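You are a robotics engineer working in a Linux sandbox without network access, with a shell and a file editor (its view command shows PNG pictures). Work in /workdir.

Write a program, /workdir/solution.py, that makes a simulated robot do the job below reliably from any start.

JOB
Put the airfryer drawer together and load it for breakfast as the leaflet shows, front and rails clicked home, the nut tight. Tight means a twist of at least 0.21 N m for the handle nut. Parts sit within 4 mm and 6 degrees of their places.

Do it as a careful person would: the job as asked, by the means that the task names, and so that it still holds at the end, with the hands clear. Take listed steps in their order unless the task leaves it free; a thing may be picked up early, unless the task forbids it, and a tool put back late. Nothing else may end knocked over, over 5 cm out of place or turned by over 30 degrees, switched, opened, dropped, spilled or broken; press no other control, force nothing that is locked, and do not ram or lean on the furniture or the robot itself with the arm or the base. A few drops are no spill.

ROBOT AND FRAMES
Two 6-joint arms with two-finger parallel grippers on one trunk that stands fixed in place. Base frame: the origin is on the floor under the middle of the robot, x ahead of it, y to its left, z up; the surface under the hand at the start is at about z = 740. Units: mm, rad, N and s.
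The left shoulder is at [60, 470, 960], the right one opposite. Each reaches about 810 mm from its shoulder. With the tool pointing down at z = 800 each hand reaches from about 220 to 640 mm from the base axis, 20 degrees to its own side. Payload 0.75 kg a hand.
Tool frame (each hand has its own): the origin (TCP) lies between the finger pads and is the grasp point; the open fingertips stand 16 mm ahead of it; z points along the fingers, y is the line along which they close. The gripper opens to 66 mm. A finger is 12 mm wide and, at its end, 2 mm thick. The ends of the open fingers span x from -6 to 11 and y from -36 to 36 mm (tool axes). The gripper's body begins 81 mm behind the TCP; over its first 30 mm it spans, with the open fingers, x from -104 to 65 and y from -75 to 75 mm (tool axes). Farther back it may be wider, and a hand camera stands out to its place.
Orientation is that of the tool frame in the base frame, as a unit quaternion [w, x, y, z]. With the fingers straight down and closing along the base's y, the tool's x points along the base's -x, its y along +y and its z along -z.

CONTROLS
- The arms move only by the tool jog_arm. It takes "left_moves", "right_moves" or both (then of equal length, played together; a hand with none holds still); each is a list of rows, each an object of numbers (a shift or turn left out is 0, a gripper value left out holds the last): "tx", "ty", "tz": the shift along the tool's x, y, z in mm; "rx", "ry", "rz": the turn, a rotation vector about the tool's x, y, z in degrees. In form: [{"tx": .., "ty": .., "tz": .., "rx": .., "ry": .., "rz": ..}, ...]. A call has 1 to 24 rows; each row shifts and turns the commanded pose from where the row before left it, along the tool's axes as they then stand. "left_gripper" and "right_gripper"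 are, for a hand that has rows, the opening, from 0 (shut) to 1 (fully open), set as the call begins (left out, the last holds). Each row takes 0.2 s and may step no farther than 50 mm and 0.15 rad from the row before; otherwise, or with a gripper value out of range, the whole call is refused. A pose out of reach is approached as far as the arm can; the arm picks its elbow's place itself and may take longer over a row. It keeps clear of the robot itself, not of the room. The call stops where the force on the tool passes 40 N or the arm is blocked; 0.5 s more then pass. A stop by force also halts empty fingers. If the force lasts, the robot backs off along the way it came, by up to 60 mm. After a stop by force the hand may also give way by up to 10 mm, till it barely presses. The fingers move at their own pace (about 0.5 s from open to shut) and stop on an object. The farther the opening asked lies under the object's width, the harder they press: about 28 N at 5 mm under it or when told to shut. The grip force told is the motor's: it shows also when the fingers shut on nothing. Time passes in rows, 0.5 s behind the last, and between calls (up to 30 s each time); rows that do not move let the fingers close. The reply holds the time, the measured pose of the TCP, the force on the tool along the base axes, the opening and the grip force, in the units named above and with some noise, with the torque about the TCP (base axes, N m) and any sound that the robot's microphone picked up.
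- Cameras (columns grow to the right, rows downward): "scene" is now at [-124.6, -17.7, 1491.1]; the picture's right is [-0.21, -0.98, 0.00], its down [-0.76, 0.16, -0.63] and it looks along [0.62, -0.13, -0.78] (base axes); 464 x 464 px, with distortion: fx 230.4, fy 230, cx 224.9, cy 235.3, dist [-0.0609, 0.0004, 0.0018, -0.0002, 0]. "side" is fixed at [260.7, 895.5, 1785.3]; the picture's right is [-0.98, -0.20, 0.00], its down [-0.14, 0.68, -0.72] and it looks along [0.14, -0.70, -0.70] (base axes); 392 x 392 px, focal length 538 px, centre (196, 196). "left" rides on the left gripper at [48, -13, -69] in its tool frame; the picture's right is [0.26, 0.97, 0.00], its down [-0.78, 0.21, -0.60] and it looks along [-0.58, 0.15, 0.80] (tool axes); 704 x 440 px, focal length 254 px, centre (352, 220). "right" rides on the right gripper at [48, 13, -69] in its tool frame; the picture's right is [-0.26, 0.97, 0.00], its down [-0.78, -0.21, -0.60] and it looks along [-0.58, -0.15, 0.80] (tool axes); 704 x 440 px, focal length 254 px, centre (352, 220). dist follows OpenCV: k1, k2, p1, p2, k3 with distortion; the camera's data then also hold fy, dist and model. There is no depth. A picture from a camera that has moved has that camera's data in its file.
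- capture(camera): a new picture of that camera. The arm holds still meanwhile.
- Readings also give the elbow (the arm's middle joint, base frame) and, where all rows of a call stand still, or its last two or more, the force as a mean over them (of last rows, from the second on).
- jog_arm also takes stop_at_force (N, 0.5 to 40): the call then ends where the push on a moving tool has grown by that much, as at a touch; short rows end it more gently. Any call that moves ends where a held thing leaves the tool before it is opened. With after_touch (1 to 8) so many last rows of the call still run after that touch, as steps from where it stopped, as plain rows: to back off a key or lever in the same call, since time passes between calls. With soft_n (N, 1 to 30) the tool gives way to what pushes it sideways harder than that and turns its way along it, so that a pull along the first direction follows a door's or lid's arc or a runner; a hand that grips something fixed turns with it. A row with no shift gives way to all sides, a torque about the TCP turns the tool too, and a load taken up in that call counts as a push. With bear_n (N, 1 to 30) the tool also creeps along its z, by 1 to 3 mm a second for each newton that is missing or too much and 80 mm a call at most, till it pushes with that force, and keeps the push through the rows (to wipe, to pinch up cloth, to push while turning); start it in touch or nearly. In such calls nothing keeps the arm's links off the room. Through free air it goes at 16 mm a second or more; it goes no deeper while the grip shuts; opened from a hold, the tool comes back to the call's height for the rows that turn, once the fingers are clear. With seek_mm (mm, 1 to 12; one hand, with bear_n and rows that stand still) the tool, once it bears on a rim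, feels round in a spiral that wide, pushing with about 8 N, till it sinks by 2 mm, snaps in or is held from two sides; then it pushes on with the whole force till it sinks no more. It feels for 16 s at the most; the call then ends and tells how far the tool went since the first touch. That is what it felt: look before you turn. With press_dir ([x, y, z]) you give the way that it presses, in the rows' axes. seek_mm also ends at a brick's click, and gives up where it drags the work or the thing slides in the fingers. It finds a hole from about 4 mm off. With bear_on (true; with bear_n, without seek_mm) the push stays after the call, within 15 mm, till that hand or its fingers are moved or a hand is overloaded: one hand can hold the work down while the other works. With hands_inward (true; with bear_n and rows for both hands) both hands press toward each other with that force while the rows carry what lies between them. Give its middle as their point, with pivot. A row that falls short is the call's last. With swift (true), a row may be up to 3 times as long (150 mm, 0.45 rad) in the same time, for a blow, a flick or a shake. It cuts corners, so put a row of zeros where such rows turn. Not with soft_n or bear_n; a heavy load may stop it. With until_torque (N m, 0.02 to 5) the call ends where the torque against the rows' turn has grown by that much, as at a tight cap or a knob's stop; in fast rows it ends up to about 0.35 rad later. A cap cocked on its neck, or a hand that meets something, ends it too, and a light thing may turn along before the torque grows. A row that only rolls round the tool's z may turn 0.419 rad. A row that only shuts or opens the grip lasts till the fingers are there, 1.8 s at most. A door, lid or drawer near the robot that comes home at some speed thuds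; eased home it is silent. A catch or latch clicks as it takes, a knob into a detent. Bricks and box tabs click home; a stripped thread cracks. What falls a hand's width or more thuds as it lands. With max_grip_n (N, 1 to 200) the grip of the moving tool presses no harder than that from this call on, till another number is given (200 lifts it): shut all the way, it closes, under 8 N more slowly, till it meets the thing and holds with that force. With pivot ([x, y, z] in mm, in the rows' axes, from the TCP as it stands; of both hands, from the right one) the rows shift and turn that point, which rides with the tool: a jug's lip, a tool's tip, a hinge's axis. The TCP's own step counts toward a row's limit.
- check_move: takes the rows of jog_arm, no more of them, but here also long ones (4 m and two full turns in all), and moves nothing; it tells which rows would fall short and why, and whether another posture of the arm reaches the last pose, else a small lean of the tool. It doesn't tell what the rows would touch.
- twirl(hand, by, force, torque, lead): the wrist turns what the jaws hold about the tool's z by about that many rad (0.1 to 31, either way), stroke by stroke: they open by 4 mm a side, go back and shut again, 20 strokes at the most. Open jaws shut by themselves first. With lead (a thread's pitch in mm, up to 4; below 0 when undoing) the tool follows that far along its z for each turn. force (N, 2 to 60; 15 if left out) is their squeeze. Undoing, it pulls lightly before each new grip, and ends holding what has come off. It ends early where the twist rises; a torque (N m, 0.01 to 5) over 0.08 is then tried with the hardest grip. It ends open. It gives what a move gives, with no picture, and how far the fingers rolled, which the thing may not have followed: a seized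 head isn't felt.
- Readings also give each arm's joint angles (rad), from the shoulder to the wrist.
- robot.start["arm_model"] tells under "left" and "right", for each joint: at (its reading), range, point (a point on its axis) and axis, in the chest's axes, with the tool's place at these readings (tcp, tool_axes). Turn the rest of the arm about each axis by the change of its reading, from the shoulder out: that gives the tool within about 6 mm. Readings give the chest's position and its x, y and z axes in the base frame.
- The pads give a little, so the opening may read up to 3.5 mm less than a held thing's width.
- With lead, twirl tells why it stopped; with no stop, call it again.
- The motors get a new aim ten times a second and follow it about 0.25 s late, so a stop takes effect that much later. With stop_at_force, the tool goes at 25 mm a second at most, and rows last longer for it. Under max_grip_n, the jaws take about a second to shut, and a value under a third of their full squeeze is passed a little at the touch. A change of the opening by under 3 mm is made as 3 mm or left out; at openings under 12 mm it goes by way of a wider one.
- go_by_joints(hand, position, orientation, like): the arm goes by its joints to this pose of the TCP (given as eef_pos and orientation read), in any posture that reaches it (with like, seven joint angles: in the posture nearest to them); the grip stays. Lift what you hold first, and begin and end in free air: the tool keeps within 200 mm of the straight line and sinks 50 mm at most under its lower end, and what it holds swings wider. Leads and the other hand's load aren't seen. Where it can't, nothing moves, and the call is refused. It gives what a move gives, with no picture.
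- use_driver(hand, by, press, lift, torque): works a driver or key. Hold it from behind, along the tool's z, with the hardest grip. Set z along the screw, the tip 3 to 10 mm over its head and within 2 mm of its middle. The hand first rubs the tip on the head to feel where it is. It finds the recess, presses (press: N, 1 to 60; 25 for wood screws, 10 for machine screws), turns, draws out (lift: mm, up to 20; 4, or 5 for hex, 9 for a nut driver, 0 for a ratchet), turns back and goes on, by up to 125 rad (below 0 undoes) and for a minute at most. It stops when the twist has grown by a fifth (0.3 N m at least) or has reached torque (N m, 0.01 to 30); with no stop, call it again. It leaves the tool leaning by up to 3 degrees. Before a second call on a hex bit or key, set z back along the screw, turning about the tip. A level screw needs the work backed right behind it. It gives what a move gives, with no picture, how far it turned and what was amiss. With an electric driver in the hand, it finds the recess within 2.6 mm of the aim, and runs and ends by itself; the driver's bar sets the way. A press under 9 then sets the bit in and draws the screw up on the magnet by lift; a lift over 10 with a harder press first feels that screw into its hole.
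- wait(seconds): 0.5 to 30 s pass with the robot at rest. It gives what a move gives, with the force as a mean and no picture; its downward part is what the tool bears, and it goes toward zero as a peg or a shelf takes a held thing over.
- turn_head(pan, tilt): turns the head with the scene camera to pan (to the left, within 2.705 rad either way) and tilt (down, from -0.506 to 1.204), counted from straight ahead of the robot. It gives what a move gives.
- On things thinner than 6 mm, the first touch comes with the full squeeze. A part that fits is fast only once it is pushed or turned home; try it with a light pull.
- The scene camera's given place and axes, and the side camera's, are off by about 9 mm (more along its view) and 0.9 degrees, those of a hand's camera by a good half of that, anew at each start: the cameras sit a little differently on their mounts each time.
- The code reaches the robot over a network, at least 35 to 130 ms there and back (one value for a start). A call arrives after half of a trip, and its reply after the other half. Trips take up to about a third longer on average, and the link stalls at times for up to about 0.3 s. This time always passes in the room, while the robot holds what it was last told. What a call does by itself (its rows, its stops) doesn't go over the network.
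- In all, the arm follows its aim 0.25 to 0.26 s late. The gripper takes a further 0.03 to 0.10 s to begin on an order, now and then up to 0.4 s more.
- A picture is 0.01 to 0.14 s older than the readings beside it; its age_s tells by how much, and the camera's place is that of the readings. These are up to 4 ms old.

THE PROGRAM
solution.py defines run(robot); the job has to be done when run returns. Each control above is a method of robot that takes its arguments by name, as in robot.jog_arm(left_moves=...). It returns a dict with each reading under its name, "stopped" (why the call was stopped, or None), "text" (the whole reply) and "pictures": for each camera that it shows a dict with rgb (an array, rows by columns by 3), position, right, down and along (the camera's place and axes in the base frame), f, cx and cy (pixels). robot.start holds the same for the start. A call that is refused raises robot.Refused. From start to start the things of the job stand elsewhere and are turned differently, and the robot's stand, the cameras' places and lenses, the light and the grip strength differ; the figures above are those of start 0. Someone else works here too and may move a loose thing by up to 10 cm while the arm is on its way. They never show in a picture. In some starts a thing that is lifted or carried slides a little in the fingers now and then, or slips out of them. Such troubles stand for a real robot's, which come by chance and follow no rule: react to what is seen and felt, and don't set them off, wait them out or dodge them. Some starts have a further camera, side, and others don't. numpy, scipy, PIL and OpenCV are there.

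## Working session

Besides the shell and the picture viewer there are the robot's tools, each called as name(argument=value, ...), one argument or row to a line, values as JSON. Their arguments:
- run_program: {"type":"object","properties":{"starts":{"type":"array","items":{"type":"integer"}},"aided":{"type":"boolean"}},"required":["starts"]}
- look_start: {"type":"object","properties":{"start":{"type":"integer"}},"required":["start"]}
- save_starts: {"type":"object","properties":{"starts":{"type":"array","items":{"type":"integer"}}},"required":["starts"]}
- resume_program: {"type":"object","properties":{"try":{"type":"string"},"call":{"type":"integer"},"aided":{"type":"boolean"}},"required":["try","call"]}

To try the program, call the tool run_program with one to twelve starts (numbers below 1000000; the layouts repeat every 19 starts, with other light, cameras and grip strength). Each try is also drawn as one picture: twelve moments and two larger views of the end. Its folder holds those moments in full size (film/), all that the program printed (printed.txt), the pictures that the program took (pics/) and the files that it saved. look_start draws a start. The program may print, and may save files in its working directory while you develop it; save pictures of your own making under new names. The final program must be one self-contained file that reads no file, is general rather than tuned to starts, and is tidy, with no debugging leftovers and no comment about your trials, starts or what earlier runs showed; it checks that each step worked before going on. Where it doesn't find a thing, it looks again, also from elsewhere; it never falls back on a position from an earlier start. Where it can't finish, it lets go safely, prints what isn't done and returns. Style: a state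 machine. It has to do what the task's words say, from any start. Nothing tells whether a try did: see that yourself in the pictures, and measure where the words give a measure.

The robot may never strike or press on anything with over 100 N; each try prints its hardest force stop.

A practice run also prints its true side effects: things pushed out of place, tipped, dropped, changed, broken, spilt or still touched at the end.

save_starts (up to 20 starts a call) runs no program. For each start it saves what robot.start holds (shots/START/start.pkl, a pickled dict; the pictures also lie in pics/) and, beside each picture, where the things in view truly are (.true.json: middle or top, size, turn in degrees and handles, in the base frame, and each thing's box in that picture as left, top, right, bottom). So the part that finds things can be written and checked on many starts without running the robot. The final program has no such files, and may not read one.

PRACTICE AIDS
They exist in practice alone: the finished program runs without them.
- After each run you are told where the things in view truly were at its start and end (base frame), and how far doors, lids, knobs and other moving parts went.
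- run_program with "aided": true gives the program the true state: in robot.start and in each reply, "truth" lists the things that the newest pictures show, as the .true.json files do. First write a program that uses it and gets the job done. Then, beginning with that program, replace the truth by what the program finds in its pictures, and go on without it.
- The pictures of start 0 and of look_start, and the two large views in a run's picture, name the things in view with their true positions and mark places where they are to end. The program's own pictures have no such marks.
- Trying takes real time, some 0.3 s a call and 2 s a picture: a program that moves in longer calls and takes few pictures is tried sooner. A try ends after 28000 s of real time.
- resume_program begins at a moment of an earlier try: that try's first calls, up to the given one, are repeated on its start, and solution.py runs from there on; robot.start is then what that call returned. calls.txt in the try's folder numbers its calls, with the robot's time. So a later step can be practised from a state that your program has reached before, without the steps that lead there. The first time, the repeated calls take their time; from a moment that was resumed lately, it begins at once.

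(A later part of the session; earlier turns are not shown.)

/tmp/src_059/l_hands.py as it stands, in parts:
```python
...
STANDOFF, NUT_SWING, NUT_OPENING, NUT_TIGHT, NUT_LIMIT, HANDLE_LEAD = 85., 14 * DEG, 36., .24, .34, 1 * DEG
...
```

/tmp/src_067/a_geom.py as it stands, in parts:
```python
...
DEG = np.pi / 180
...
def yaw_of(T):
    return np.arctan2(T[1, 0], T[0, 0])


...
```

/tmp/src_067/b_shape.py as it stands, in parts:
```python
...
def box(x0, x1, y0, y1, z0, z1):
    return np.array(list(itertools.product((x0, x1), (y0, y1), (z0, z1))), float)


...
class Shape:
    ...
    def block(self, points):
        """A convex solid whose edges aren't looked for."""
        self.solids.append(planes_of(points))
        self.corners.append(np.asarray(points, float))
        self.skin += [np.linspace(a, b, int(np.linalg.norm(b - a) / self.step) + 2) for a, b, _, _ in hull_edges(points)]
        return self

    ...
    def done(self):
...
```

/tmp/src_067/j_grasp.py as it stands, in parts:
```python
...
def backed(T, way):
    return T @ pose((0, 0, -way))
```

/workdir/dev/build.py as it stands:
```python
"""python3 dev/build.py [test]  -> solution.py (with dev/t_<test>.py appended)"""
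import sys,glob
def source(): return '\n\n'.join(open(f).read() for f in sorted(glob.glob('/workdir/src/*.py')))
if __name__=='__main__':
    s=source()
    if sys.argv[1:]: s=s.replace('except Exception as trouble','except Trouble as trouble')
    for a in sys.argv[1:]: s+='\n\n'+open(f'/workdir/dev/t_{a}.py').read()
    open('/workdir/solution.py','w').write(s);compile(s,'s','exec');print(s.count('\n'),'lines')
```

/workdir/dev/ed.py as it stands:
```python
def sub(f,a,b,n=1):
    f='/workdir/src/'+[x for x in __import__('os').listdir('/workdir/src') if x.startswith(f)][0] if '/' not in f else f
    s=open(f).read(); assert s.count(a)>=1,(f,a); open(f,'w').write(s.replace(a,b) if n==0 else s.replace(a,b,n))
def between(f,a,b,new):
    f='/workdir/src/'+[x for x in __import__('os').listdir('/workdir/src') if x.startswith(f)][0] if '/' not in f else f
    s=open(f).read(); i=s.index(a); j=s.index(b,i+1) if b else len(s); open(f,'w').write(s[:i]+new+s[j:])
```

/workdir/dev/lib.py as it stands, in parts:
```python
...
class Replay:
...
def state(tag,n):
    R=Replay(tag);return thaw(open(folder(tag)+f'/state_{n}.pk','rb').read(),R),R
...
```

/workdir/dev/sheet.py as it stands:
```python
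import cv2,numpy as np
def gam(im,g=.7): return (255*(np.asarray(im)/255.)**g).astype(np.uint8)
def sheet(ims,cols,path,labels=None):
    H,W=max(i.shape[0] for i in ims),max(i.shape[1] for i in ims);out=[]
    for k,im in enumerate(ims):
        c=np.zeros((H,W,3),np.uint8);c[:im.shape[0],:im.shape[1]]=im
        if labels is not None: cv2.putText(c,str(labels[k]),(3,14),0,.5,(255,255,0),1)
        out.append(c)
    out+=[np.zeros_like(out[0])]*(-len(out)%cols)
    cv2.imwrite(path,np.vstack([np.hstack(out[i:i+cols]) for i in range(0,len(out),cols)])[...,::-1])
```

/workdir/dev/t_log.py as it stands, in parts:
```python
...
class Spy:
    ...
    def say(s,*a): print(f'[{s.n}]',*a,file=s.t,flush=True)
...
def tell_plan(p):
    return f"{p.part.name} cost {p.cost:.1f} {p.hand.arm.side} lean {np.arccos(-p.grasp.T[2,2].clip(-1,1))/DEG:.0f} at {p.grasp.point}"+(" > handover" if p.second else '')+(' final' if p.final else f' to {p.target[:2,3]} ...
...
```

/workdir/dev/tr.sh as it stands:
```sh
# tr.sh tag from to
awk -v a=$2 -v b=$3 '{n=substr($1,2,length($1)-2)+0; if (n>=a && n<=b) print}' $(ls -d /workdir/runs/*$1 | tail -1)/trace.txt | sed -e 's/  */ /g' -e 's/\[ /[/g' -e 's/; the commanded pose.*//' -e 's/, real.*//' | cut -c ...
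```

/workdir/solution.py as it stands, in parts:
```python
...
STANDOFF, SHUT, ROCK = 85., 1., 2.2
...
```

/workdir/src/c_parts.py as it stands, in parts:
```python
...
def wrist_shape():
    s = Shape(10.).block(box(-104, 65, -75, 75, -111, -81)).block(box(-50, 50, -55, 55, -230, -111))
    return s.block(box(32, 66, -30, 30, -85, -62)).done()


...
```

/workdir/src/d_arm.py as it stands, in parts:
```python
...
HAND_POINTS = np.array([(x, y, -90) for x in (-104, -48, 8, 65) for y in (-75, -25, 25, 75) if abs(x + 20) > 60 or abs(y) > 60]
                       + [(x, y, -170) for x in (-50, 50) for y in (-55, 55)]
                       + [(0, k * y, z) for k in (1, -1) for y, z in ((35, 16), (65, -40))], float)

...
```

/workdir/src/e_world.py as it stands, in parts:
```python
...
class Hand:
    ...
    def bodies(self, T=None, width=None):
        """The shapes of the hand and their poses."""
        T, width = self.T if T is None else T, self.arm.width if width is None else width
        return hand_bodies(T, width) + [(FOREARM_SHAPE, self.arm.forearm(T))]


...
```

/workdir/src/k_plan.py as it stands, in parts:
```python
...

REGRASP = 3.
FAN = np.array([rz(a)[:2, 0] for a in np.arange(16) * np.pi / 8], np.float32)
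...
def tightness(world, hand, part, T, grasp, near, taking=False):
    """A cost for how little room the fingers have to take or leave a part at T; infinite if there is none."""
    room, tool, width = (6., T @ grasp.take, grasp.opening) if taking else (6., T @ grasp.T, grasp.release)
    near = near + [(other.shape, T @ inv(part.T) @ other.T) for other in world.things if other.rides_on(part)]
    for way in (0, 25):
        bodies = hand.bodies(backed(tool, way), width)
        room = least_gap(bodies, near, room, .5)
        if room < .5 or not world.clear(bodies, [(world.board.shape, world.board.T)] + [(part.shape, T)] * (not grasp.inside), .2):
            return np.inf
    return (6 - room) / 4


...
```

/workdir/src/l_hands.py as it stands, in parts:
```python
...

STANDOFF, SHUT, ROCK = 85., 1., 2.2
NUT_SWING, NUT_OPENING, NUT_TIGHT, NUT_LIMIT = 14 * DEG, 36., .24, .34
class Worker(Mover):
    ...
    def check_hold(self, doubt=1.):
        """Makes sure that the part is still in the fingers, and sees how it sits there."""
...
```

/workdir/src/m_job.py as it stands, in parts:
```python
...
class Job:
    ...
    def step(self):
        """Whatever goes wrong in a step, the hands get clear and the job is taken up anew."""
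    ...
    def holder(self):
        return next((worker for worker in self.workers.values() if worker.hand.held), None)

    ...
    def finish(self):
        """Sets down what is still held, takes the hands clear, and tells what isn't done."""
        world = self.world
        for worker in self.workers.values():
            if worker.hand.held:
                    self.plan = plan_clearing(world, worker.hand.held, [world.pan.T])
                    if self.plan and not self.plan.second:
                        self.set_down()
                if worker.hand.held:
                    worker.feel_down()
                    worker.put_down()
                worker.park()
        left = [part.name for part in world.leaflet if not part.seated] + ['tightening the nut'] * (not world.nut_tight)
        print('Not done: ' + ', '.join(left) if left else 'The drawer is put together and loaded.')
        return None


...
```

View /workdir/view/s.png

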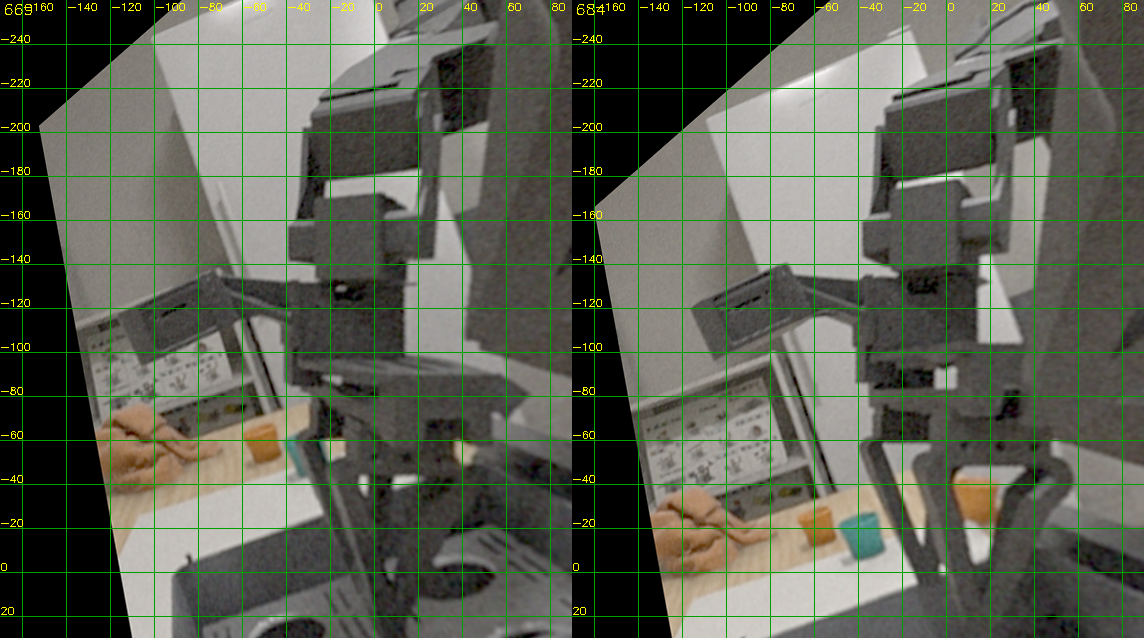

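```bash
cd /workdir/dev; export OMP_NUM_THREADS=1 OPENBLAS_NUM_THREADS=1 PYTHONPATH=.:$PYTHONPATH; sed -n 1,153p ../src/b_shape.py; cat plan0.py | head -40
```

```text
# ---------------------------------------------------------------- shapes

def box(x0, x1, y0, y1, z0, z1):
    return np.array(list(itertools.product((x0, x1), (y0, y1), (z0, z1))), float)


def ring(r, z, x=0., y=0., n=28):
    a = np.arange(n) * 2 * np.pi / n
    return np.c_[x + r * np.cos(a), y + r * np.sin(a), np.full(n, float(z))]


def lathe(*steps, x=0., y=0., n=28):
    return np.vstack([ring(r, z, x, y, n) for r, z in steps])


def round_rectangle(a, b, r, z, n=5):
    t = np.linspace(0, np.pi / 2, n)
    return np.vstack([np.c_[sx * (a - r) + r * np.cos(t + k * np.pi / 2), sy * (b - r) + r * np.sin(t + k * np.pi / 2),
                            np.full(n, float(z))] for k, (sx, sy) in enumerate(((1, 1), (-1, 1), (-1, -1), (1, -1)))])


def rectangle(x0, x1, y0, y1, z):
    return np.array([(x0, y0, z), (x1, y0, z), (x1, y1, z), (x0, y1, z)], float)


def planes_of(points):
    eq = ConvexHull(points).equations
    return eq[np.unique(np.round(eq, 4), axis=0, return_index=True)[1]]


def hull_edges(points):
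    """The edges of a convex solid: two ends and the normals of two faces."""
    points = np.asarray(points, float)
    hull = ConvexHull(points)
    for f, (corners, beside) in enumerate(zip(hull.simplices, hull.neighbors)):
        for k, g in enumerate(beside):
            n1, n2 = hull.equations[f, :3], hull.equations[g, :3]
            if g > f and n1 @ n2 < .99999:
                yield (*points[np.sort(np.delete(corners, k))], n1, n2)


class Shape:
    """A part as convex solids that hide what lies behind them, and as edges sampled in points.

    Each sample has the normals of its two faces, and a tone: -1 where the part is darker than what
    lies beyond the edge, 1 where it is lighter, 0 where either may be."""

    def __init__(self, step=3.):
        self.step, self.solids, self.corners, self.skin, self.rows, self.views = step, [], [], [], [], {}

    def _sample(self, a, b, n1, n2, sharp, tone, weight):
        length = np.linalg.norm(b - a)
        n = max(1, int(round(length / self.step)))
        for k in range(n):
            self.rows.append(np.r_[a + (b - a) * (k + .5) / n, (b - a) / length, n1, n2, sharp, tone, weight, length / n])

    def block(self, points):
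        """A convex solid whose edges aren't looked for."""
        self.solids.append(planes_of(points))
        self.corners.append(np.asarray(points, float))
        self.skin += [np.linspace(a, b, int(np.linalg.norm(b - a) / self.step) + 2) for a, b, _, _ in hull_edges(points)]
        return self

    def outline(self, points, tone=0, crease=.5, weight=1., seam=None):
        """The edges of a convex solid that hides nothing, but for those at the height of a seam."""
        for a, b, n1, n2 in hull_edges(points):
            if not a[2] == b[2] == seam:
                self._sample(a, b, n1, n2, crease * (n1 @ n2 < .6), tone, weight)
        return self

    def solid(self, points, **how):
        return self.block(points).outline(points, **how)

    def mark(self, loop, normal=UP, tone=0, weight=1.):
        """A convex loop on a face: a hole's rim or a patch of another colour."""
        loop, normal = np.asarray(loop, float), np.asarray(normal, float)
        for a, b in zip(loop, np.roll(loop, -1, 0)):
            out = unit(np.cross(b - a, normal))
            out *= np.sign(out @ (a - loop.mean(0)))
            self._sample(a, b, normal, out, -1, tone, weight)
        return self

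    def done(self):
        rows = np.array(self.rows).reshape(-1, 16)
        buried = np.zeros(len(rows), bool)
        for eq in self.solids:
            for own, other in ((rows[:, 6:9], rows[:, 9:12]), (rows[:, 9:12], rows[:, 6:9])):
                beyond = rows[:, :3] + .6 * unit(other - own * np.sum(own * other, 1, keepdims=True)) - .03 * own
                depth = (beyond @ eq[:, :3].T + eq[:, 3]).max(1)
                flush = (depth < 0) & (((beyond + .15 * own) @ eq[:, :3].T + eq[:, 3]).max(1) > 0)
                buried |= flush & (rows[:, 12] >= 0)
            buried |= (rows[:, :3] @ eq[:, :3].T + eq[:, 3]).max(1) < -.1
        rows = rows[~buried]
        self.point, self.along, self.n1, self.n2 = (rows[:, k:k + 3] for k in (0, 3, 6, 9))
        self.sharp, self.tone, self.weight, self.length = rows[:, 12:].T
        self.balls = [(c.mean(0), np.linalg.norm(c - c.mean(0), axis=1).max()) for c in self.corners]
        self.all, skin = np.vstack(self.corners), np.vstack(self.skin)
        self.skin = skin[np.unique(np.round(skin / (.6 * self.step)), axis=0, return_index=True)[1]]
        self.low, self.high = self.all.min(0), self.all.max(0)
        self.centre, self.half = (self.low + self.high) / 2, (self.high - self.low) / 2
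        self.radius = np.linalg.norm(self.all - self.centre, axis=1).max()
        return self

    def hides(self, eye, points, margin=-.25):
        """Which points lie behind this shape as seen from eye (all in the shape's frame)."""
        hidden = np.zeros(len(points), bool)
        ray = points - eye
        way = unit(ray)
        for eq, (centre, radius) in zip(self.solids, self.balls):
            near = np.flatnonzero(np.linalg.norm(np.cross(way, centre - eye), axis=1) < radius + abs(margin))
            if len(near):
                start, slope = eq[:, :3] @ eye + eq[:, 3] - margin, ray[near] @ eq[:, :3].T
                t = -start / np.where(np.abs(slope) < 1e-9, 1e-9, slope)
                enter = np.where(slope <= -1e-9, t, 0).max(1)
                leave = np.where(slope > -1e-9, t, 1).min(1)
                hidden[near] |= np.maximum(enter, 0) < np.minimum(leave, 1)
        return hidden

    def distance(self, points):
        """About how far points (in the shape's frame) lie outside it."""
        return np.min([(points @ eq[:, :3].T + eq[:, 3]).max(1) for eq in self.solids], axis=0)


def gap(a, A, b, B, enough=30.):
    """About how far two shapes at the poses A and B are apart, or at least enough."""
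    least, T = enough, inv(B) @ A
    if np.linalg.norm(np.maximum(np.abs(apply(T, a.centre) - b.centre) - b.half, 0)) < a.radius + enough:
        for one, other, T in ((a, b, T), (b, a, inv(T))):
            if np.all(np.abs(apply(T, one.centre) - other.centre) < other.half + np.abs(T[:3, :3]) @ one.half + least):
                points = apply(T, one.skin)
                points = points[np.all(np.abs(points - other.centre) < other.half + max(least, 0), 1)]
                if len(points):
                    least = min(least, other.distance(points).min())
    return least


def close_pairs(bodies, others, enough):
    """The pairs of bodies whose bounding balls come nearer than enough."""
    if len(others):
        centres = np.array([T[:3, :3] @ shape.centre + T[:3, 3] for shape, T in others])
        radii = np.array([shape.radius for shape, _ in others]) + enough
        for shape, T in bodies:
            for k in np.flatnonzero(np.linalg.norm(centres - apply(T, shape.centre), axis=1) < radii + shape.radius):
                yield (shape, T, *others[k])


def least_gap(bodies, others, enough, need=-np.inf):
    """The least gap between bodies and others, or the first that is found below need."""
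    for pair in close_pairs(bodies, others, enough):
        enough = gap(*pair, enough)
        if enough < need:
            break
    return enough
"""plans the whole job on the true layouts, without the robot"""
from lib import *
from lay import layout
R=Replay('024_start14')
def true_world(s):
    w=World(R);L=layout(s)
    for h in w.hands.values(): h.arm.q=h.arm.solve(pose((450,-430*h.arm.sign,1150),ry(-80*DEG)@DOWN))
    for t in [w.board]+w.parts:
        x=[o for o in L if o['name']==TN[t.name]][0];L.remove(x);Rm=rz(x['yaw']*DEG);c=np.array(x['centre'],float)
        if t is w.board: t.put(pose((*c[:2],748),Rm),np.zeros(6));continue
        rest=t.kind.rests[int(x['tilt']>45)][0]
        if t is w.front and x['tilt']>45: Rm=Rm
        T=pose(R=Rm)@rest;cc=apply(T,t.shape.centre);m=apply(T,t.kind.middle);p=c-cc+m
        T=on_top(w,t.kind,rest,np.array([p[0]]),np.array([p[1]]),np.array([x['yaw']*DEG]))[0]
        t.put(T,np.zeros(6));t.best=Sighting(.8,50)
    if not COSTS: t0=time.time();try_seats(w);COSTS.extend(p.seat.costs for p in w.leaflet);print(round(time.time()-t0,1),[(p.name,int(np.isfinite(p.seat.costs).sum()),round(float(p.seat.costs.min()),1)) for p in w.leaflet])
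    for p,c in zip(w.leaflet,COSTS): p.seat.costs=c
    return w
COSTS=[]
def pp(T): return f'({T[0,3]:.0f},{T[1,3]:.0f},{yaw_of(T)/DEG:.0f})'
def tell(p): return f"{p.part.name} {p.cost:.1f} {p.hand.arm.side[0]}{p.grasp.tilt}"+(f">{p.second.tilt}" if p.second else '')+('' if p.final else pp(p.target))
def draw(w,im=None,col=None):
    if im is None: im=np.full((330,620,3),255,np.uint8)
    for t in w.things:
        c=apply(t.T,t.shape.all)[:,:2];h=cv2.convexHull(np.c_[310-c[:,1]*.5,400-c[:,0]*.5].astype(np.int32));cv2.polylines(im,[h],True,col or (190,190,190),1)
    return im
ims=[]
for s in map(int,sys.argv[1:] if __name__=="__main__" else []):
    w=true_world(s);t0=time.time();out=[];im=draw(w);fixed=[w.board]
    try:
      for it in range(12):
        way,block=plan_drag(w,fixed)
        if block:
            p=plan_clearing(w,block[0],way)
            if not p: out.append('NO ASIDE '+str([b.name for b in block]));fixed.append(block[0]);continue
            out.append(tell(p));p.part.put(p.target,np.zeros(6))
        elif len(way)>1:
            h,g,part=plan_pull(w,way);out.append(f'pull {h.arm.side[0]}{g.tilt} {pp(way[0])}>{pp(part[-1])}{"" if len(part)==len(way)-1 else "..."}');w.pan.put(part[-1],np.zeros(6))
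        else: break
      draw(w,im,(0,0,255));t1=time.time()
```

```bash
cd /workdir/dev; export OMP_NUM_THREADS=1 OPENBLAS_NUM_THREADS=1 PYTHONPATH=.:$PYTHONPATH; sed -n 40,70p plan0.py; ls ../runs | grep -c . ; ls -d ../runs/024_start14; cat pall.sh; cat why.py | head -30
```

```text
      draw(w,im,(0,0,255));t1=time.time()
      for part in w.leaflet:
        for it in range(3):
            p=plan_fitting(w,part)
            if not p: out.append('NO PLAN '+part.name);break
            out.append(tell(p))
            if p.final: break
            part.put(p.target,np.zeros(6));part.detours+=1
        part.put(part.seat.local,np.zeros(6),part.seat.base);part.seated=True
    except Trouble as e: out.append(str(e))
    cv2.putText(im,str(s),(5,20),0,.7,(0,0,0),2);ims.append(im)
    print(s,f'{t1-t0:.0f}+{time.time()-t1:.0f}s',' | '.join(out).replace('orange mould','om').replace('teal mould','tm'),flush=True)
if ims: sheet(ims,2,'/workdir/view/s.png')
266
../runs/024_start14
export OMP_NUM_THREADS=1 OPENBLAS_NUM_THREADS=1; (python3 plan0.py 0 1 2 3 4 5 6 7 8 9 > /tmp/a.txt; cp ../view/s.png ../view/s1.png) & sleep 5; python3 plan0.py 10 11 12 13 14 15 16 17 18 > /tmp/b.txt; wait; cat /tmp/a.txt; tail -n +2 /tmp/b.txt
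from mix import *
ims=[]
for s in eval(sys.argv[1]):
    job=make(s);w=job.world;im=draw(w)
    while job.state and not job.troubles and not any(p.detours>3 for p in w.parts):
        with contextlib.redirect_stdout(io.StringIO()): job.step()
    t=job.next_part();draw(w,im,(0,0,255));cv2.putText(im,str(s),(5,20),0,.7,(0,0,0),2);ims.append(im)
    print(s,t.name,pp(t.T),'up',t.T[2,2].round(1),'seat',pp(t.seat.T),'pan',pp(w.pan.T))
    for h in w.hands.values():
        G=GRASPS[t.kind.name];e=efforts(h,G,t.T@np.array(t.kind.twins),35,True).min(0);c,_=takes(w,t,h);f=lambda c:[(G[k].tilt,int(G[k].point[0]),int(G[k].width),round(float(c[k]),1)) for k in np.argsort(c) if np.isfinite(c[k])][:8]
        print('  ',h.arm.side,int(np.isfinite(e).sum()),f(c));c=seating_efforts(h,t,[t.seat.T])[0];print('     seat',f(c));print('     room',f(np.array([c[g]+tightness(w,h,t,t.seat.T,G[g],neighbours(w,t)) if np.isfinite(c[g]) else np.inf for g in range(len(G))])))
sheet(ims,2,'/workdir/view/s.png')
```

```bash
cd /workdir/dev; cat mix.py
```

```text
"""mix.py from to : the job's planning on layouts (0..18 true, above that mixed), with perfect hands"""
from lib import *
from lay import layout
class Dummy:
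    Refused=ValueError
    start=pickle.load(open('/workdir/shots/0/start.pkl','rb'))
LAY=pickle.load(open('/tmp/lay.pk','rb')) if os.path.exists('/tmp/lay.pk') else [layout(s) for s in range(19)]
pickle.dump(LAY,open('/tmp/lay.pk','wb'));COSTS=[]
def board_of(L): x=[o for o in L if o['name']==TN['board']][0];return pose((*x['centre'][:2],748),rz(x['yaw']*DEG))
def place(w,t,c,yaw,k):
    rest=t.kind.rests[k][0];T=pose(R=rz(yaw))@rest;p=c-apply(T,t.shape.centre)+apply(T,t.kind.middle)
    return on_top(w,t.kind,rest,np.array([p[0]]),np.array([p[1]]),np.array([yaw]))[0]
def make(s,flat=.12):
    job=Sim(Dummy());w=job.world;g=np.random.default_rng(s)
    for h in w.hands.values(): h.arm.q=h.arm.solve(pose((450,-430*h.arm.sign,1150),ry(-80*DEG)@DOWN))
    B=board_of(LAY[s if s<19 else g.integers(19)]);w.board.put(B,np.zeros(6));count={}
    for t in sorted(w.parts,key=lambda t:t.name!='spit'):
        k=count[t.name]=count.get(t.name,-1)+1
        for it in range(500):
            L=LAY[s if s<19 else 16 if t is w.front and it==0 and g.random()<flat*2 else g.integers(19)];X=[o for o in L if o['name']==TN[t.name]]
            x=X[k if s<19 or t.name=='spit' else g.integers(len(X))];M=B@inv(board_of(L));c=apply(M,x['centre']);yaw=x['yaw']*DEG+yaw_of(M)
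            lying=int(x['tilt']>45)
            if s>=19 and t.name!='spit' and (abs(wrap(x['yaw']*DEG-yaw_of(board_of(L))))>.03 or it>20 or lying):
                c[:2]+=g.uniform(-15,15,2)*(1+it/50);c[0]=min(c[0],625);yaw=g.uniform(0,6.28) if t.name!='rail' else yaw+g.normal()*.1
            T=place(w,t,c,yaw,lying)
            if s<19 or t.name=='spit' or min(least_gap([(t.shape,T)],[(o.shape,o.T)],5,3) if o is not w.board else ground_gaps(t.shape.all,T[None],ground(apply(B,np.vstack(o.shape.corners[1:]))))[0]+30*lying*(t is w.front) for o in w.things)>=3: break
        t.put(T,np.zeros(6));t.best=Sighting(.8,50)
    if not COSTS: try_seats(w);COSTS.extend(p.seat.costs for p in w.leaflet)
    for p,c in zip(w.leaflet,COSTS): p.seat.costs=c
    job.out=[];job.state=job.decide;job.worst=0
    return job
def tell(p): return f"{p.part.name} {p.cost:.0f}{p.hand.arm.side[0]}{p.grasp.tilt}"+(f">{p.second.tilt}" if p.second else '')+('' if p.final else pp(p.target))
class Sim(Job):
    def fetch(s):
        p=s.plan;s.worst=max(s.worst,p.cost)
        if p.cost>4 or not p.final: s.out.append(tell(p))
        if p.final: p.part.put(p.part.seat.local,np.zeros(6),p.part.seat.base);p.part.seated=True
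        else: p.part.put(p.target,np.zeros(6));p.part.detours+=1;p.part.stuck=0
        return s.decide
    def drag(s):
        w=s.world;h,g,poses=plan_pull(w,s.way);s.drags+=1
        body=np.vstack([apply(inv(w.pan.T)@t.T,t.shape.all) for t in w.things if t is w.pan or t.rides_on(w.pan)])
        s.out+=['SHOVE '+t.name for t,pts in grounds(w,w.pan).items() if ground_gaps(body,poses,pts).min()<min(3,ground_gaps(body,w.pan.T[None],pts)[0]-2)]
        s.out.append(f'pull {h.arm.side[0]}{g.tilt} {pp(w.pan.T)}>{pp(poses[-1])}');w.pan.put(poses[-1],np.zeros(6));return s.decide
    def reach_nut(s): s.world.nut_tight=True;s.arranged=False;s.reluctance=SECOND_DRAG-2;s.out.append("NUT");return s.decide
    def inspect(s): s.out.insert(0,'OK');return None
    def finish(s): s.out.insert(0,'FAIL');return None
    def recover(s): return s.decide if s.troubles<3 else s.finish
def draw(w,im=None,col=None):
    if im is None: im=np.full((330,620,3),255,np.uint8)
    for t in w.things:
        c=apply(t.T,t.shape.all)[:,:2];h=cv2.convexHull(np.c_[310-c[:,1]*.5,400-c[:,0]*.5].astype(np.int32));cv2.polylines(im,[h],True,col or (190,190,190),1)
    return im
if __name__=='__main__':
  ims=[]
  for s in eval(sys.argv[1]):
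    job=make(s);t0=time.time();im=draw(job.world)
    while job.state:
        o=io.StringIO()
        with contextlib.redirect_stdout(o): job.step()
        if o.getvalue(): job.out.append('!!'+o.getvalue().strip()[-22:])
    print(s,f'{time.time()-t0:.0f}s worst {job.worst:.0f}',[t.name for t in job.fixed[1:]] or '',' | '.join(job.out).replace('orange mould','om').replace('teal mould','tm'),flush=True)
    draw(job.world,im,(0,0,255));cv2.putText(im,str(s),(5,20),0,.7,(0,0,0),2);ims.append(im)
  if '-p' in sys.argv: sheet(ims,2,'/workdir/view/s.png')
```

```bash
cd /workdir/dev; export OMP_NUM_THREADS=1 OPENBLAS_NUM_THREADS=1 PYTHONPATH=.:$PYTHONPATH; sed -i 's/^class Dummy:/Grasp.tilt=property(lambda g: round(float(np.arccos(-g.T[2,2].clip(-1,1))\/DEG)))\nclass Dummy:/' mix.py; (python3 mix.py "range(19)" > /tmp/before.txt 2>&1 &) ; sleep 4; python3 - <<'E'
from ed import *
sub('c_',"""    return s.block(box(32, 66, -30, 30, -85, -62)).done()""","""    s.block([(x, y, z) for x, z in ((-45, -100), (-106, -96), (-118, -118), (-72, -140), (-45, -134)) for y in (-24, 24)])
    return s.block(box(32, 66, -30, 30, -85, -62)).done()""")
sub('d_',"""                       + [(x, y, -170) for x in (-50, 50) for y in (-55, 55)]
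""","""                       + [(x, y, -170) for x in (-50, 50) for y in (-55, 55)] + [(-118, y, -118) for y in (-24, 24)]
""")
sub('k_',"    for way in (0, 25):\n        bodies = hand.bodies(backed(tool, way), width)","    for way in (0, 25, 55, STANDOFF) if taking else (0, 25, 55):\n        bodies = hand.bodies(backed(tool, way), width)")
sub('k_',"REGRASP = 3.","REGRASP, STANDOFF = 3., 85.")
sub('l_',"STANDOFF, SHUT, ROCK = 85., 1., 2.2","SHUT, ROCK = 1., 2.2")
E
timeout 560 python3 mix.py "range(19)" > /tmp/after.txt 2>&1; sleep 5; diff <(sed 's/ [0-9]*s / /' /tmp/before.txt) <(sed 's/ [0-9]*s / /' /tmp/after.txt) | cut -c1-330; awk '{s+=$2} END {print s, NR}' /tmp/before.txt /dev/null; awk '{s+=$2} END {print s, NR}' /tmp/after.txt
```

```text
417 19
482 19
```

```bash
cd /workdir/runs; for d in 04[0-9]_* 05[0-9]_* 06[0-9]_*; do [ -f $d/trace.txt ] && grep -B2 -E "!!.*(rail|handle|nut|plate|mould|spit|front) has left the fingers" $d/trace.txt | grep -E "look .* w[1-9]" | tail -1 | sed -e "s/^/$d /" -e 's/  */ /g' -e 's/look.*grip/grip/' | cut -c1-150; done
```

```text
040_start206 [991] grip [-5.4 -0.1 -2.7] rot[0.6 0.2 0.5] w4.2
040_start207 [1030] grip [-4.8 0.9 2.9] rot[-1.9 7.4 -0.1] w3.7
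040_start212 [965] grip [ 2.9 -0.8 4. ] rot[-2.6 -7.1 -1.7] w11.6
041_start214 [941] grip [-0.6 2.1 -3.1] rot[ 6.2 -0.2 -1.6] w2.7
049_start313 [67] grip [ 1.2 -1.8 -3.6] rot[-4.6 3.1 -0.4] w3.0
053_start430 [74] grip [-0.9 1.1 0. ] rot[ 4.5 1.6 -0.4] w2.7
065_start403 [102] grip [ 1.2 -0.7 -1.2] rot[-3.3 9.9 -0.9] w2.8
```

```bash
cd /workdir/dev; for t in "065_start403 85 112" "053_start430 55 82" "049_start313 50 75"; do echo $t; sh tr.sh $t 200; done; ls ../runs/065_start403/state_{8,9}?.pk ../runs/053_start430/state_[567]?.pk
```

```text
065_start403 85 112
[86] look l mould:0.75/29 rail:0.70/137 grip [-1.1 -0.2 1. ] rot[-0.6 -0.1 0.1] w9.8
[90] look l plate:0.73/41 mould:0.68/59 rail:0.71/127 
[90] == arrange (193 s
[90] == fetch rail cost 0.3 right lean 0 at [0. 0. 11.] to [605.9 -443.5] (193 s
[95] look r pan:0.77/27 mould:0.74/26 rail:0.71/100 
[97] look r rail:0.72/135 
[100] closed 9.8 [0.2 -0. 0.2] rot[-0. -0.3 -0. ]
[102] look r rail:0.58/72 seat [-4. -105.3 -40.1] rot[3.5 9.6 -0.6] grip [1.2 -0.7 -1.2] rot[-3.3 9.9 -0.9] w2.8
[102] !! fetch: the rail has left the fingers
[102] == recover (219 s
[102] == search rail (219 s
[105] look r board:0.83/54 pan:0.78/58 mould:0.77/26 
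[105] == arrange (223 s
[105] == fetch rail cost 0.7 right lean 10 at [0. 0. 11.] to [603.7 -491.2] (223 s
[109] look r board:0.82/35 rail:0.75/117 
[111] look r rail:0.70/172 
053_start430 55 82
[57] look r board:0.84/29 front:0.81/45 spit:0.73/31 rail:0.78/137 
[57] == arrange (147 s
[57] == fetch rail cost 0.2 left lean 0 at [0. 0. 11.] to [422.4 272.5] (147 s
[63] look l pan:0.72/53 handle:0.74/39 rail:0.73/120 
[65] look l pan:0.69/44 handle:0.77/36 rail:0.70/157 
[72] closed 9.9 [-2.2 -0. -1.6] rot[-0. -0.6 -0. ]
[74] look l pan:0.68/52 rail:0.61/82 grip [-0.9 1.1 0. ] rot[4.5 1.6 -0.4] w2.7
[74] !! fetch: the rail has left the fingers
[74] == recover (185 s
[74] == search rail (185 s
[77] look l board:0.85/42 pan:0.70/43 handle:0.71/34 
[77] == arrange (192 s
[77] == fetch rail cost 0.4 left lean 10 at [0. 0. 11.] to [391.9 386. ] (192 s
[81] look l pan:0.65/35 mould:0.69/38 mould:0.76/27 rail:0.75/123 
049_start313 50 75
[50] look l plate:0.81/32 mould:0.77/66 grip [0.5 -0.3 -0.1] rot[-0.6 -0.5 -0.1] w3.2
[54] look l pan:0.80/38 plate:0.83/72 mould:0.71/60 
[54] == arrange (134 s
[54] == fetch rail cost 2.3 right tilt 0 at [0. 0. 11.] to [629.6 -473.4] (134 s
[59] look r pan:0.85/27 mould:0.82/28 rail:0.84/107 rail:0.78/62 
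[61] look r mould:0.82/29 rail:0.83/141 rail:0.80/63 
[65] closed 10.0 [0.8 0. -0.7] rot[0. -0.1 -0. ]
[67] look r rail:0.63/78 rail:0.81/73 grip [1.2 -1.8 -3.6] rot[-4.6 3.1 -0.4] w3.0
[67] !! fetch: the rail has left the fingers
[67] == recover (165 s
[67] == search rail (165 s
[70] look r board:0.85/56 pan:0.80/50 plate:0.81/72 rail:0.85/66 
[70] == arrange (172 s
[70] == fetch rail cost 2.6 right tilt 10 at [0. 0. 11.] to [353.4 -475.4] (172 s
[74] look r handle:0.83/41 rail:0.81/127 rail:0.78/73 
../runs/053_start430/state_57.pk
../runs/053_start430/state_74.pk
../runs/053_start430/state_77.pk
../runs/065_start403/state_81.pk
../runs/065_start403/state_90.pk
```

```bash
cd /workdir/dev; cat mkstate.py; sed -n 100,103p ../runs/065_start403/calls.txt
```

```text
"""mkstate.py tag n: writes the state before capture n as state_{n-1}.pk and sets resume.txt"""
from lib import *
tag,n=sys.argv[1],int(sys.argv[2]);R=Replay(tag)
e=[e for e in R.log if e[0]==n and e[1]=='capture'][0]
open(folder(tag)+f'/state_{n-1}.pk','wb').write(e[4]);open('resume.txt','w').write(f'{folder(tag).split("/")[-1]} {n-1}')
100 216.4 s jog_arm
101 218.8 s jog_arm
102 218.9 s capture
103 220.5 s jog_arm
```

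```bash
cd /workdir/dev; export OMP_NUM_THREADS=1 OPENBLAS_NUM_THREADS=1 PYTHONPATH=.:$PYTHONPATH; python3 mkstate.py 065_start403 102; cat > exp.py <<'E'
def when(job,name,spy): return True
def experiment(job,spy):
    def first():
        job.holder.check_hold();return job.deliver
    job.first=None;n0=spy.n
    try: job.state=first()
    except Trouble as t: spy.say('!!',t);job.state=job.recover
    while job.state and spy.n<n0+50 and job.troubles<4:
        spy.say('==',job.state.__name__,tell_plan(job.plan) if job.state.__name__=='fetch' else '')
        job.step()
E
python3 build.py log
```

```text
3238 lines
```

resume_program(
  try="065_start403",
  call=101,
  aided=true,
)

```text
start 403: the program ran to its end; ended at 344 s after 74 calls; force stops 0; side effects: none; picture: runs/070_start403/film.png
truly, at the start (base frame, mm): fryer pan middle [495.0, -111.0, 789.0], turned -90.0 degrees; drawer handle middle [365.0, -280.0, 757.0], turned -90.0 degrees; crisper plate middle [545.0, 127.0, 773.0], turned -69.0 degrees; teal egg mould middle [277.0, 242.0, 768.0], turned 124.0 degrees; orange egg mould middle [298.0, 123.0, 768.0], turned -108.0 degrees; orange egg mould middle [355.0, 205.0, 768.0], turned -90.0 degrees; teal egg mould middle [472.0, 381.0, 760.0], turned -95.0 degrees; sausage spit middle [436.0, -404.0, 763.0], turned -90.0 degrees; sausage spit middle [436.0, -444.0, 763.0], turned -90.0 degrees; sausage spit middle [436.0, -484.0, 763.0], turned -90.0 degrees; sausage spit middle [436.0, -524.0, 763.0], turned -90.0 degrees; drawer front middle [500.0, -304.0, 790.0], turned -90.0 degrees; handle nut middle [308.0, -280.0, 755.0], turned -90.0 degrees; notched rail middle [365.0, -100.0, 761.0], turned -90.0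 degrees; notched rail middle [313.0, -100.0, 761.0], turned -90.0 degrees; white kitchen board middle [440.0, -120.0, 755.0], turned -90.0 degrees
truly, at the end (base frame, mm): fryer pan middle [401.0, -53.0, 789.0], turned -45.0 degrees; drawer handle middle [365.0, -280.0, 757.0], turned -90.0 degrees; crisper plate middle [545.0, 127.0, 773.0], turned -69.0 degrees; teal egg mould middle [277.0, 242.0, 768.0], turned 124.0 degrees; orange egg mould middle [298.0, 123.0, 768.0], turned -108.0 degrees; orange egg mould middle [355.0, 205.0, 768.0], turned -90.0 degrees; teal egg mould middle [472.0, 381.0, 760.0], turned -95.0 degrees; sausage spit middle [436.0, -404.0, 763.0], turned -90.0 degrees; sausage spit middle [436.0, -444.0, 763.0], turned -90.0 degrees; sausage spit middle [436.0, -484.0, 763.0], turned -90.0 degrees; sausage spit middle [436.0, -524.0, 763.0], turned -90.0 degrees; drawer front middle [500.0, -304.0, 790.0], turned -90.0 degrees; handle nut middle [308.0, -280.0, 755.0], turned -90.0 degrees; notched rail middle [526.0, 279.0, 761.0], turned -172.0 degrees; notched rail middle [602.0, -482.0, 761.0], turned 89.0 degrees; white kitchen board middle [440.0, -120.0, 755.0], turned -90.0 degrees
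JUDGE 14/14 seen, worst 469.1 handle[ -22 -186  -55]y-45t0 plate[-14 229  -4]y-24t0 mould[-240   85   -4]y0t0 mould[-141   88   -4]y0t0 mould[-158  186   -4]y0t0
calls 175 clock 344 real 72 cpu 23 troubles 0
```

```bash
cd /workdir/dev; sh tr.sh 070_start403 100 145 190; export OMP_NUM_THREADS=1 OPENBLAS_NUM_THREADS=1 PYTHONPATH=.:$PYTHONPATH; python3 - <<'E'
from lib import *
R=Replay('070_start403')
for n,c,a,r,S in R.log[:22]:
    print(n,c,r.get('right_eef_pos'),r.get('right_grip_width'),r.get('heard'),[(t['centre'],t['yaw'],t['tilt']) for t in r.get('truth',[]) if t['name']=='notched rail' and t['centre'][1]<0] if c=='capture' else '')
E
```

```text
[101] == fetch rail cost 0.3 right lean 0 at [0. 0. 11.] to [605.9 -443.5] (0 s
[102] look r rail:0.62/72 seat [-0.6 -105.7 -38.7] rot[4. -0.3 0.4] grip [0.6 -1.3 0.2] rot[-3.6 -0. 0.2] w2.8
[102] !! the rail has slid in the fingers
[102] == recover 
[103] look r rail:0.73/75 seat [-3.2 -104.7 -54. ] rot[3.6 4.6 1.1] grip [-0.2 -1.2 -15.1] rot[-3.2 4.8 0.8] w2.8
[104] jog_arm: stopped in row 4 (right hand): the force on the tool changed by as much as was asked
[105] == recover 
[106] == decide 
[106] == search 
[109] look r board:0.84/53 pan:0.78/61 mould:0.76/26 
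[109] == decide 
[109] == arrange 
[109] == fetch rail cost 4.1 left lean 90 at [-40. -2.5 13. ] > handover to [604.6 -492.4]
[116] look l board:0.85/33 handle:0.80/27 rail:0.41/94 
[116] == decide 
[116] == arrange 
[116] == fetch rail cost 0.7 right lean 10 at [0. 0. 11.] to [605.7 -496. ]
[122] look r board:0.80/35 rail:0.72/114 
[124] look r rail:0.65/147 
[129] closed 9.8 [-0.3 -0. -0.8] rot[0. 0.1 0. ]
[131] look r rail:0.73/144 grip [0.5 0.3 -1.7] rot[1.1 1.4 0.6] w9.8
[131] == deliver 
[131] == set_down 
[134] look r spit:0.47/28 rail:0.64/148 grip [0.6 0.2 -1.6] rot[0.9 1.3 0.4] w9.8
[136] look r rail:0.63/148 grip [0.6 0.2 -1.6] rot[0.8 1.2 0.4] w9.8
[138] look r rail:0.62/148 grip [0.6 0.2 -1.7] rot[0.8 1.4 0.4] w9.8
[142] look r rail:0.75/120 
[142] == decide 
[142] == arrange 
[142] == drag 
[145] look r pan:0.74/76 front:0.79/38 spit:0.80/29 
101 start [309.0, -94.9, 798.3] 2.8 None 
102 capture None None None [([312.0, -102.0, 774.0], -90.0, 0)]
103 capture None None None [([312.0, -102.0, 774.0], -90.0, 0)]
104 jog_arm [308.7, -95.3, 785.8] 2.8 None 
105 jog_arm [308.4, -95.6, 785.8] 19.9 None 
106 jog_arm [309.9, -92.4, 843.1] 19.9 None 
107 jog_arm [310.3, -92.4, 843.3] 65.5 None 
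108 jog_arm [312.6, -68.9, 1018.9] 65.5 None 
109 capture None None None [([311.0, -103.0, 761.0], -90.0, 0)]
110 jog_arm [454.2, -431.2, 1150.9] 65.5 None 
111 jog_arm [453.0, -431.6, 1148.9] 65.5 None 
112 go_by_joints [453.0, -430.6, 1148.7] 65.5 None 
113 jog_arm [452.9, -430.5, 1148.2] 65.5 None 
114 jog_arm [453.1, -430.5, 1148.5] 65.5 None 
115 jog_arm [453.2, -430.5, 1148.6] 65.5 None 
116 capture None None None [([311.0, -103.0, 761.0], -90.0, 0)]
117 jog_arm [453.5, -430.4, 1148.7] 65.5 None 
118 jog_arm [453.5, -430.4, 1148.7] 65.5 None 
119 jog_arm [453.6, -430.4, 1148.8] 26.6 None 
120 jog_arm [348.3, -148.1, 870.9] 26.6 None 
121 jog_arm [314.2, -120.4, 854.0] 26.6 None 
122 capture None None None [([311.0, -103.0, 761.0], -90.0, 0)]
```

```bash
cd /workdir/dev; rm exp.py; python3 - <<'E'
from ed import *
sub('m_',"""        print('Not done: '""","""        left += ['straightening the handle'] * int(world.handle.seated and abs(yaw_of(world.handle.local)) > 6 * DEG)
        print('Not done: '""")
E
cat stop.txt; python3 build.py log; rm -rf /tmp/src_071; cp -r ../src /tmp/src_071
```

```text
job.troubles>=9 or spy.n>2200
3239 lines
```

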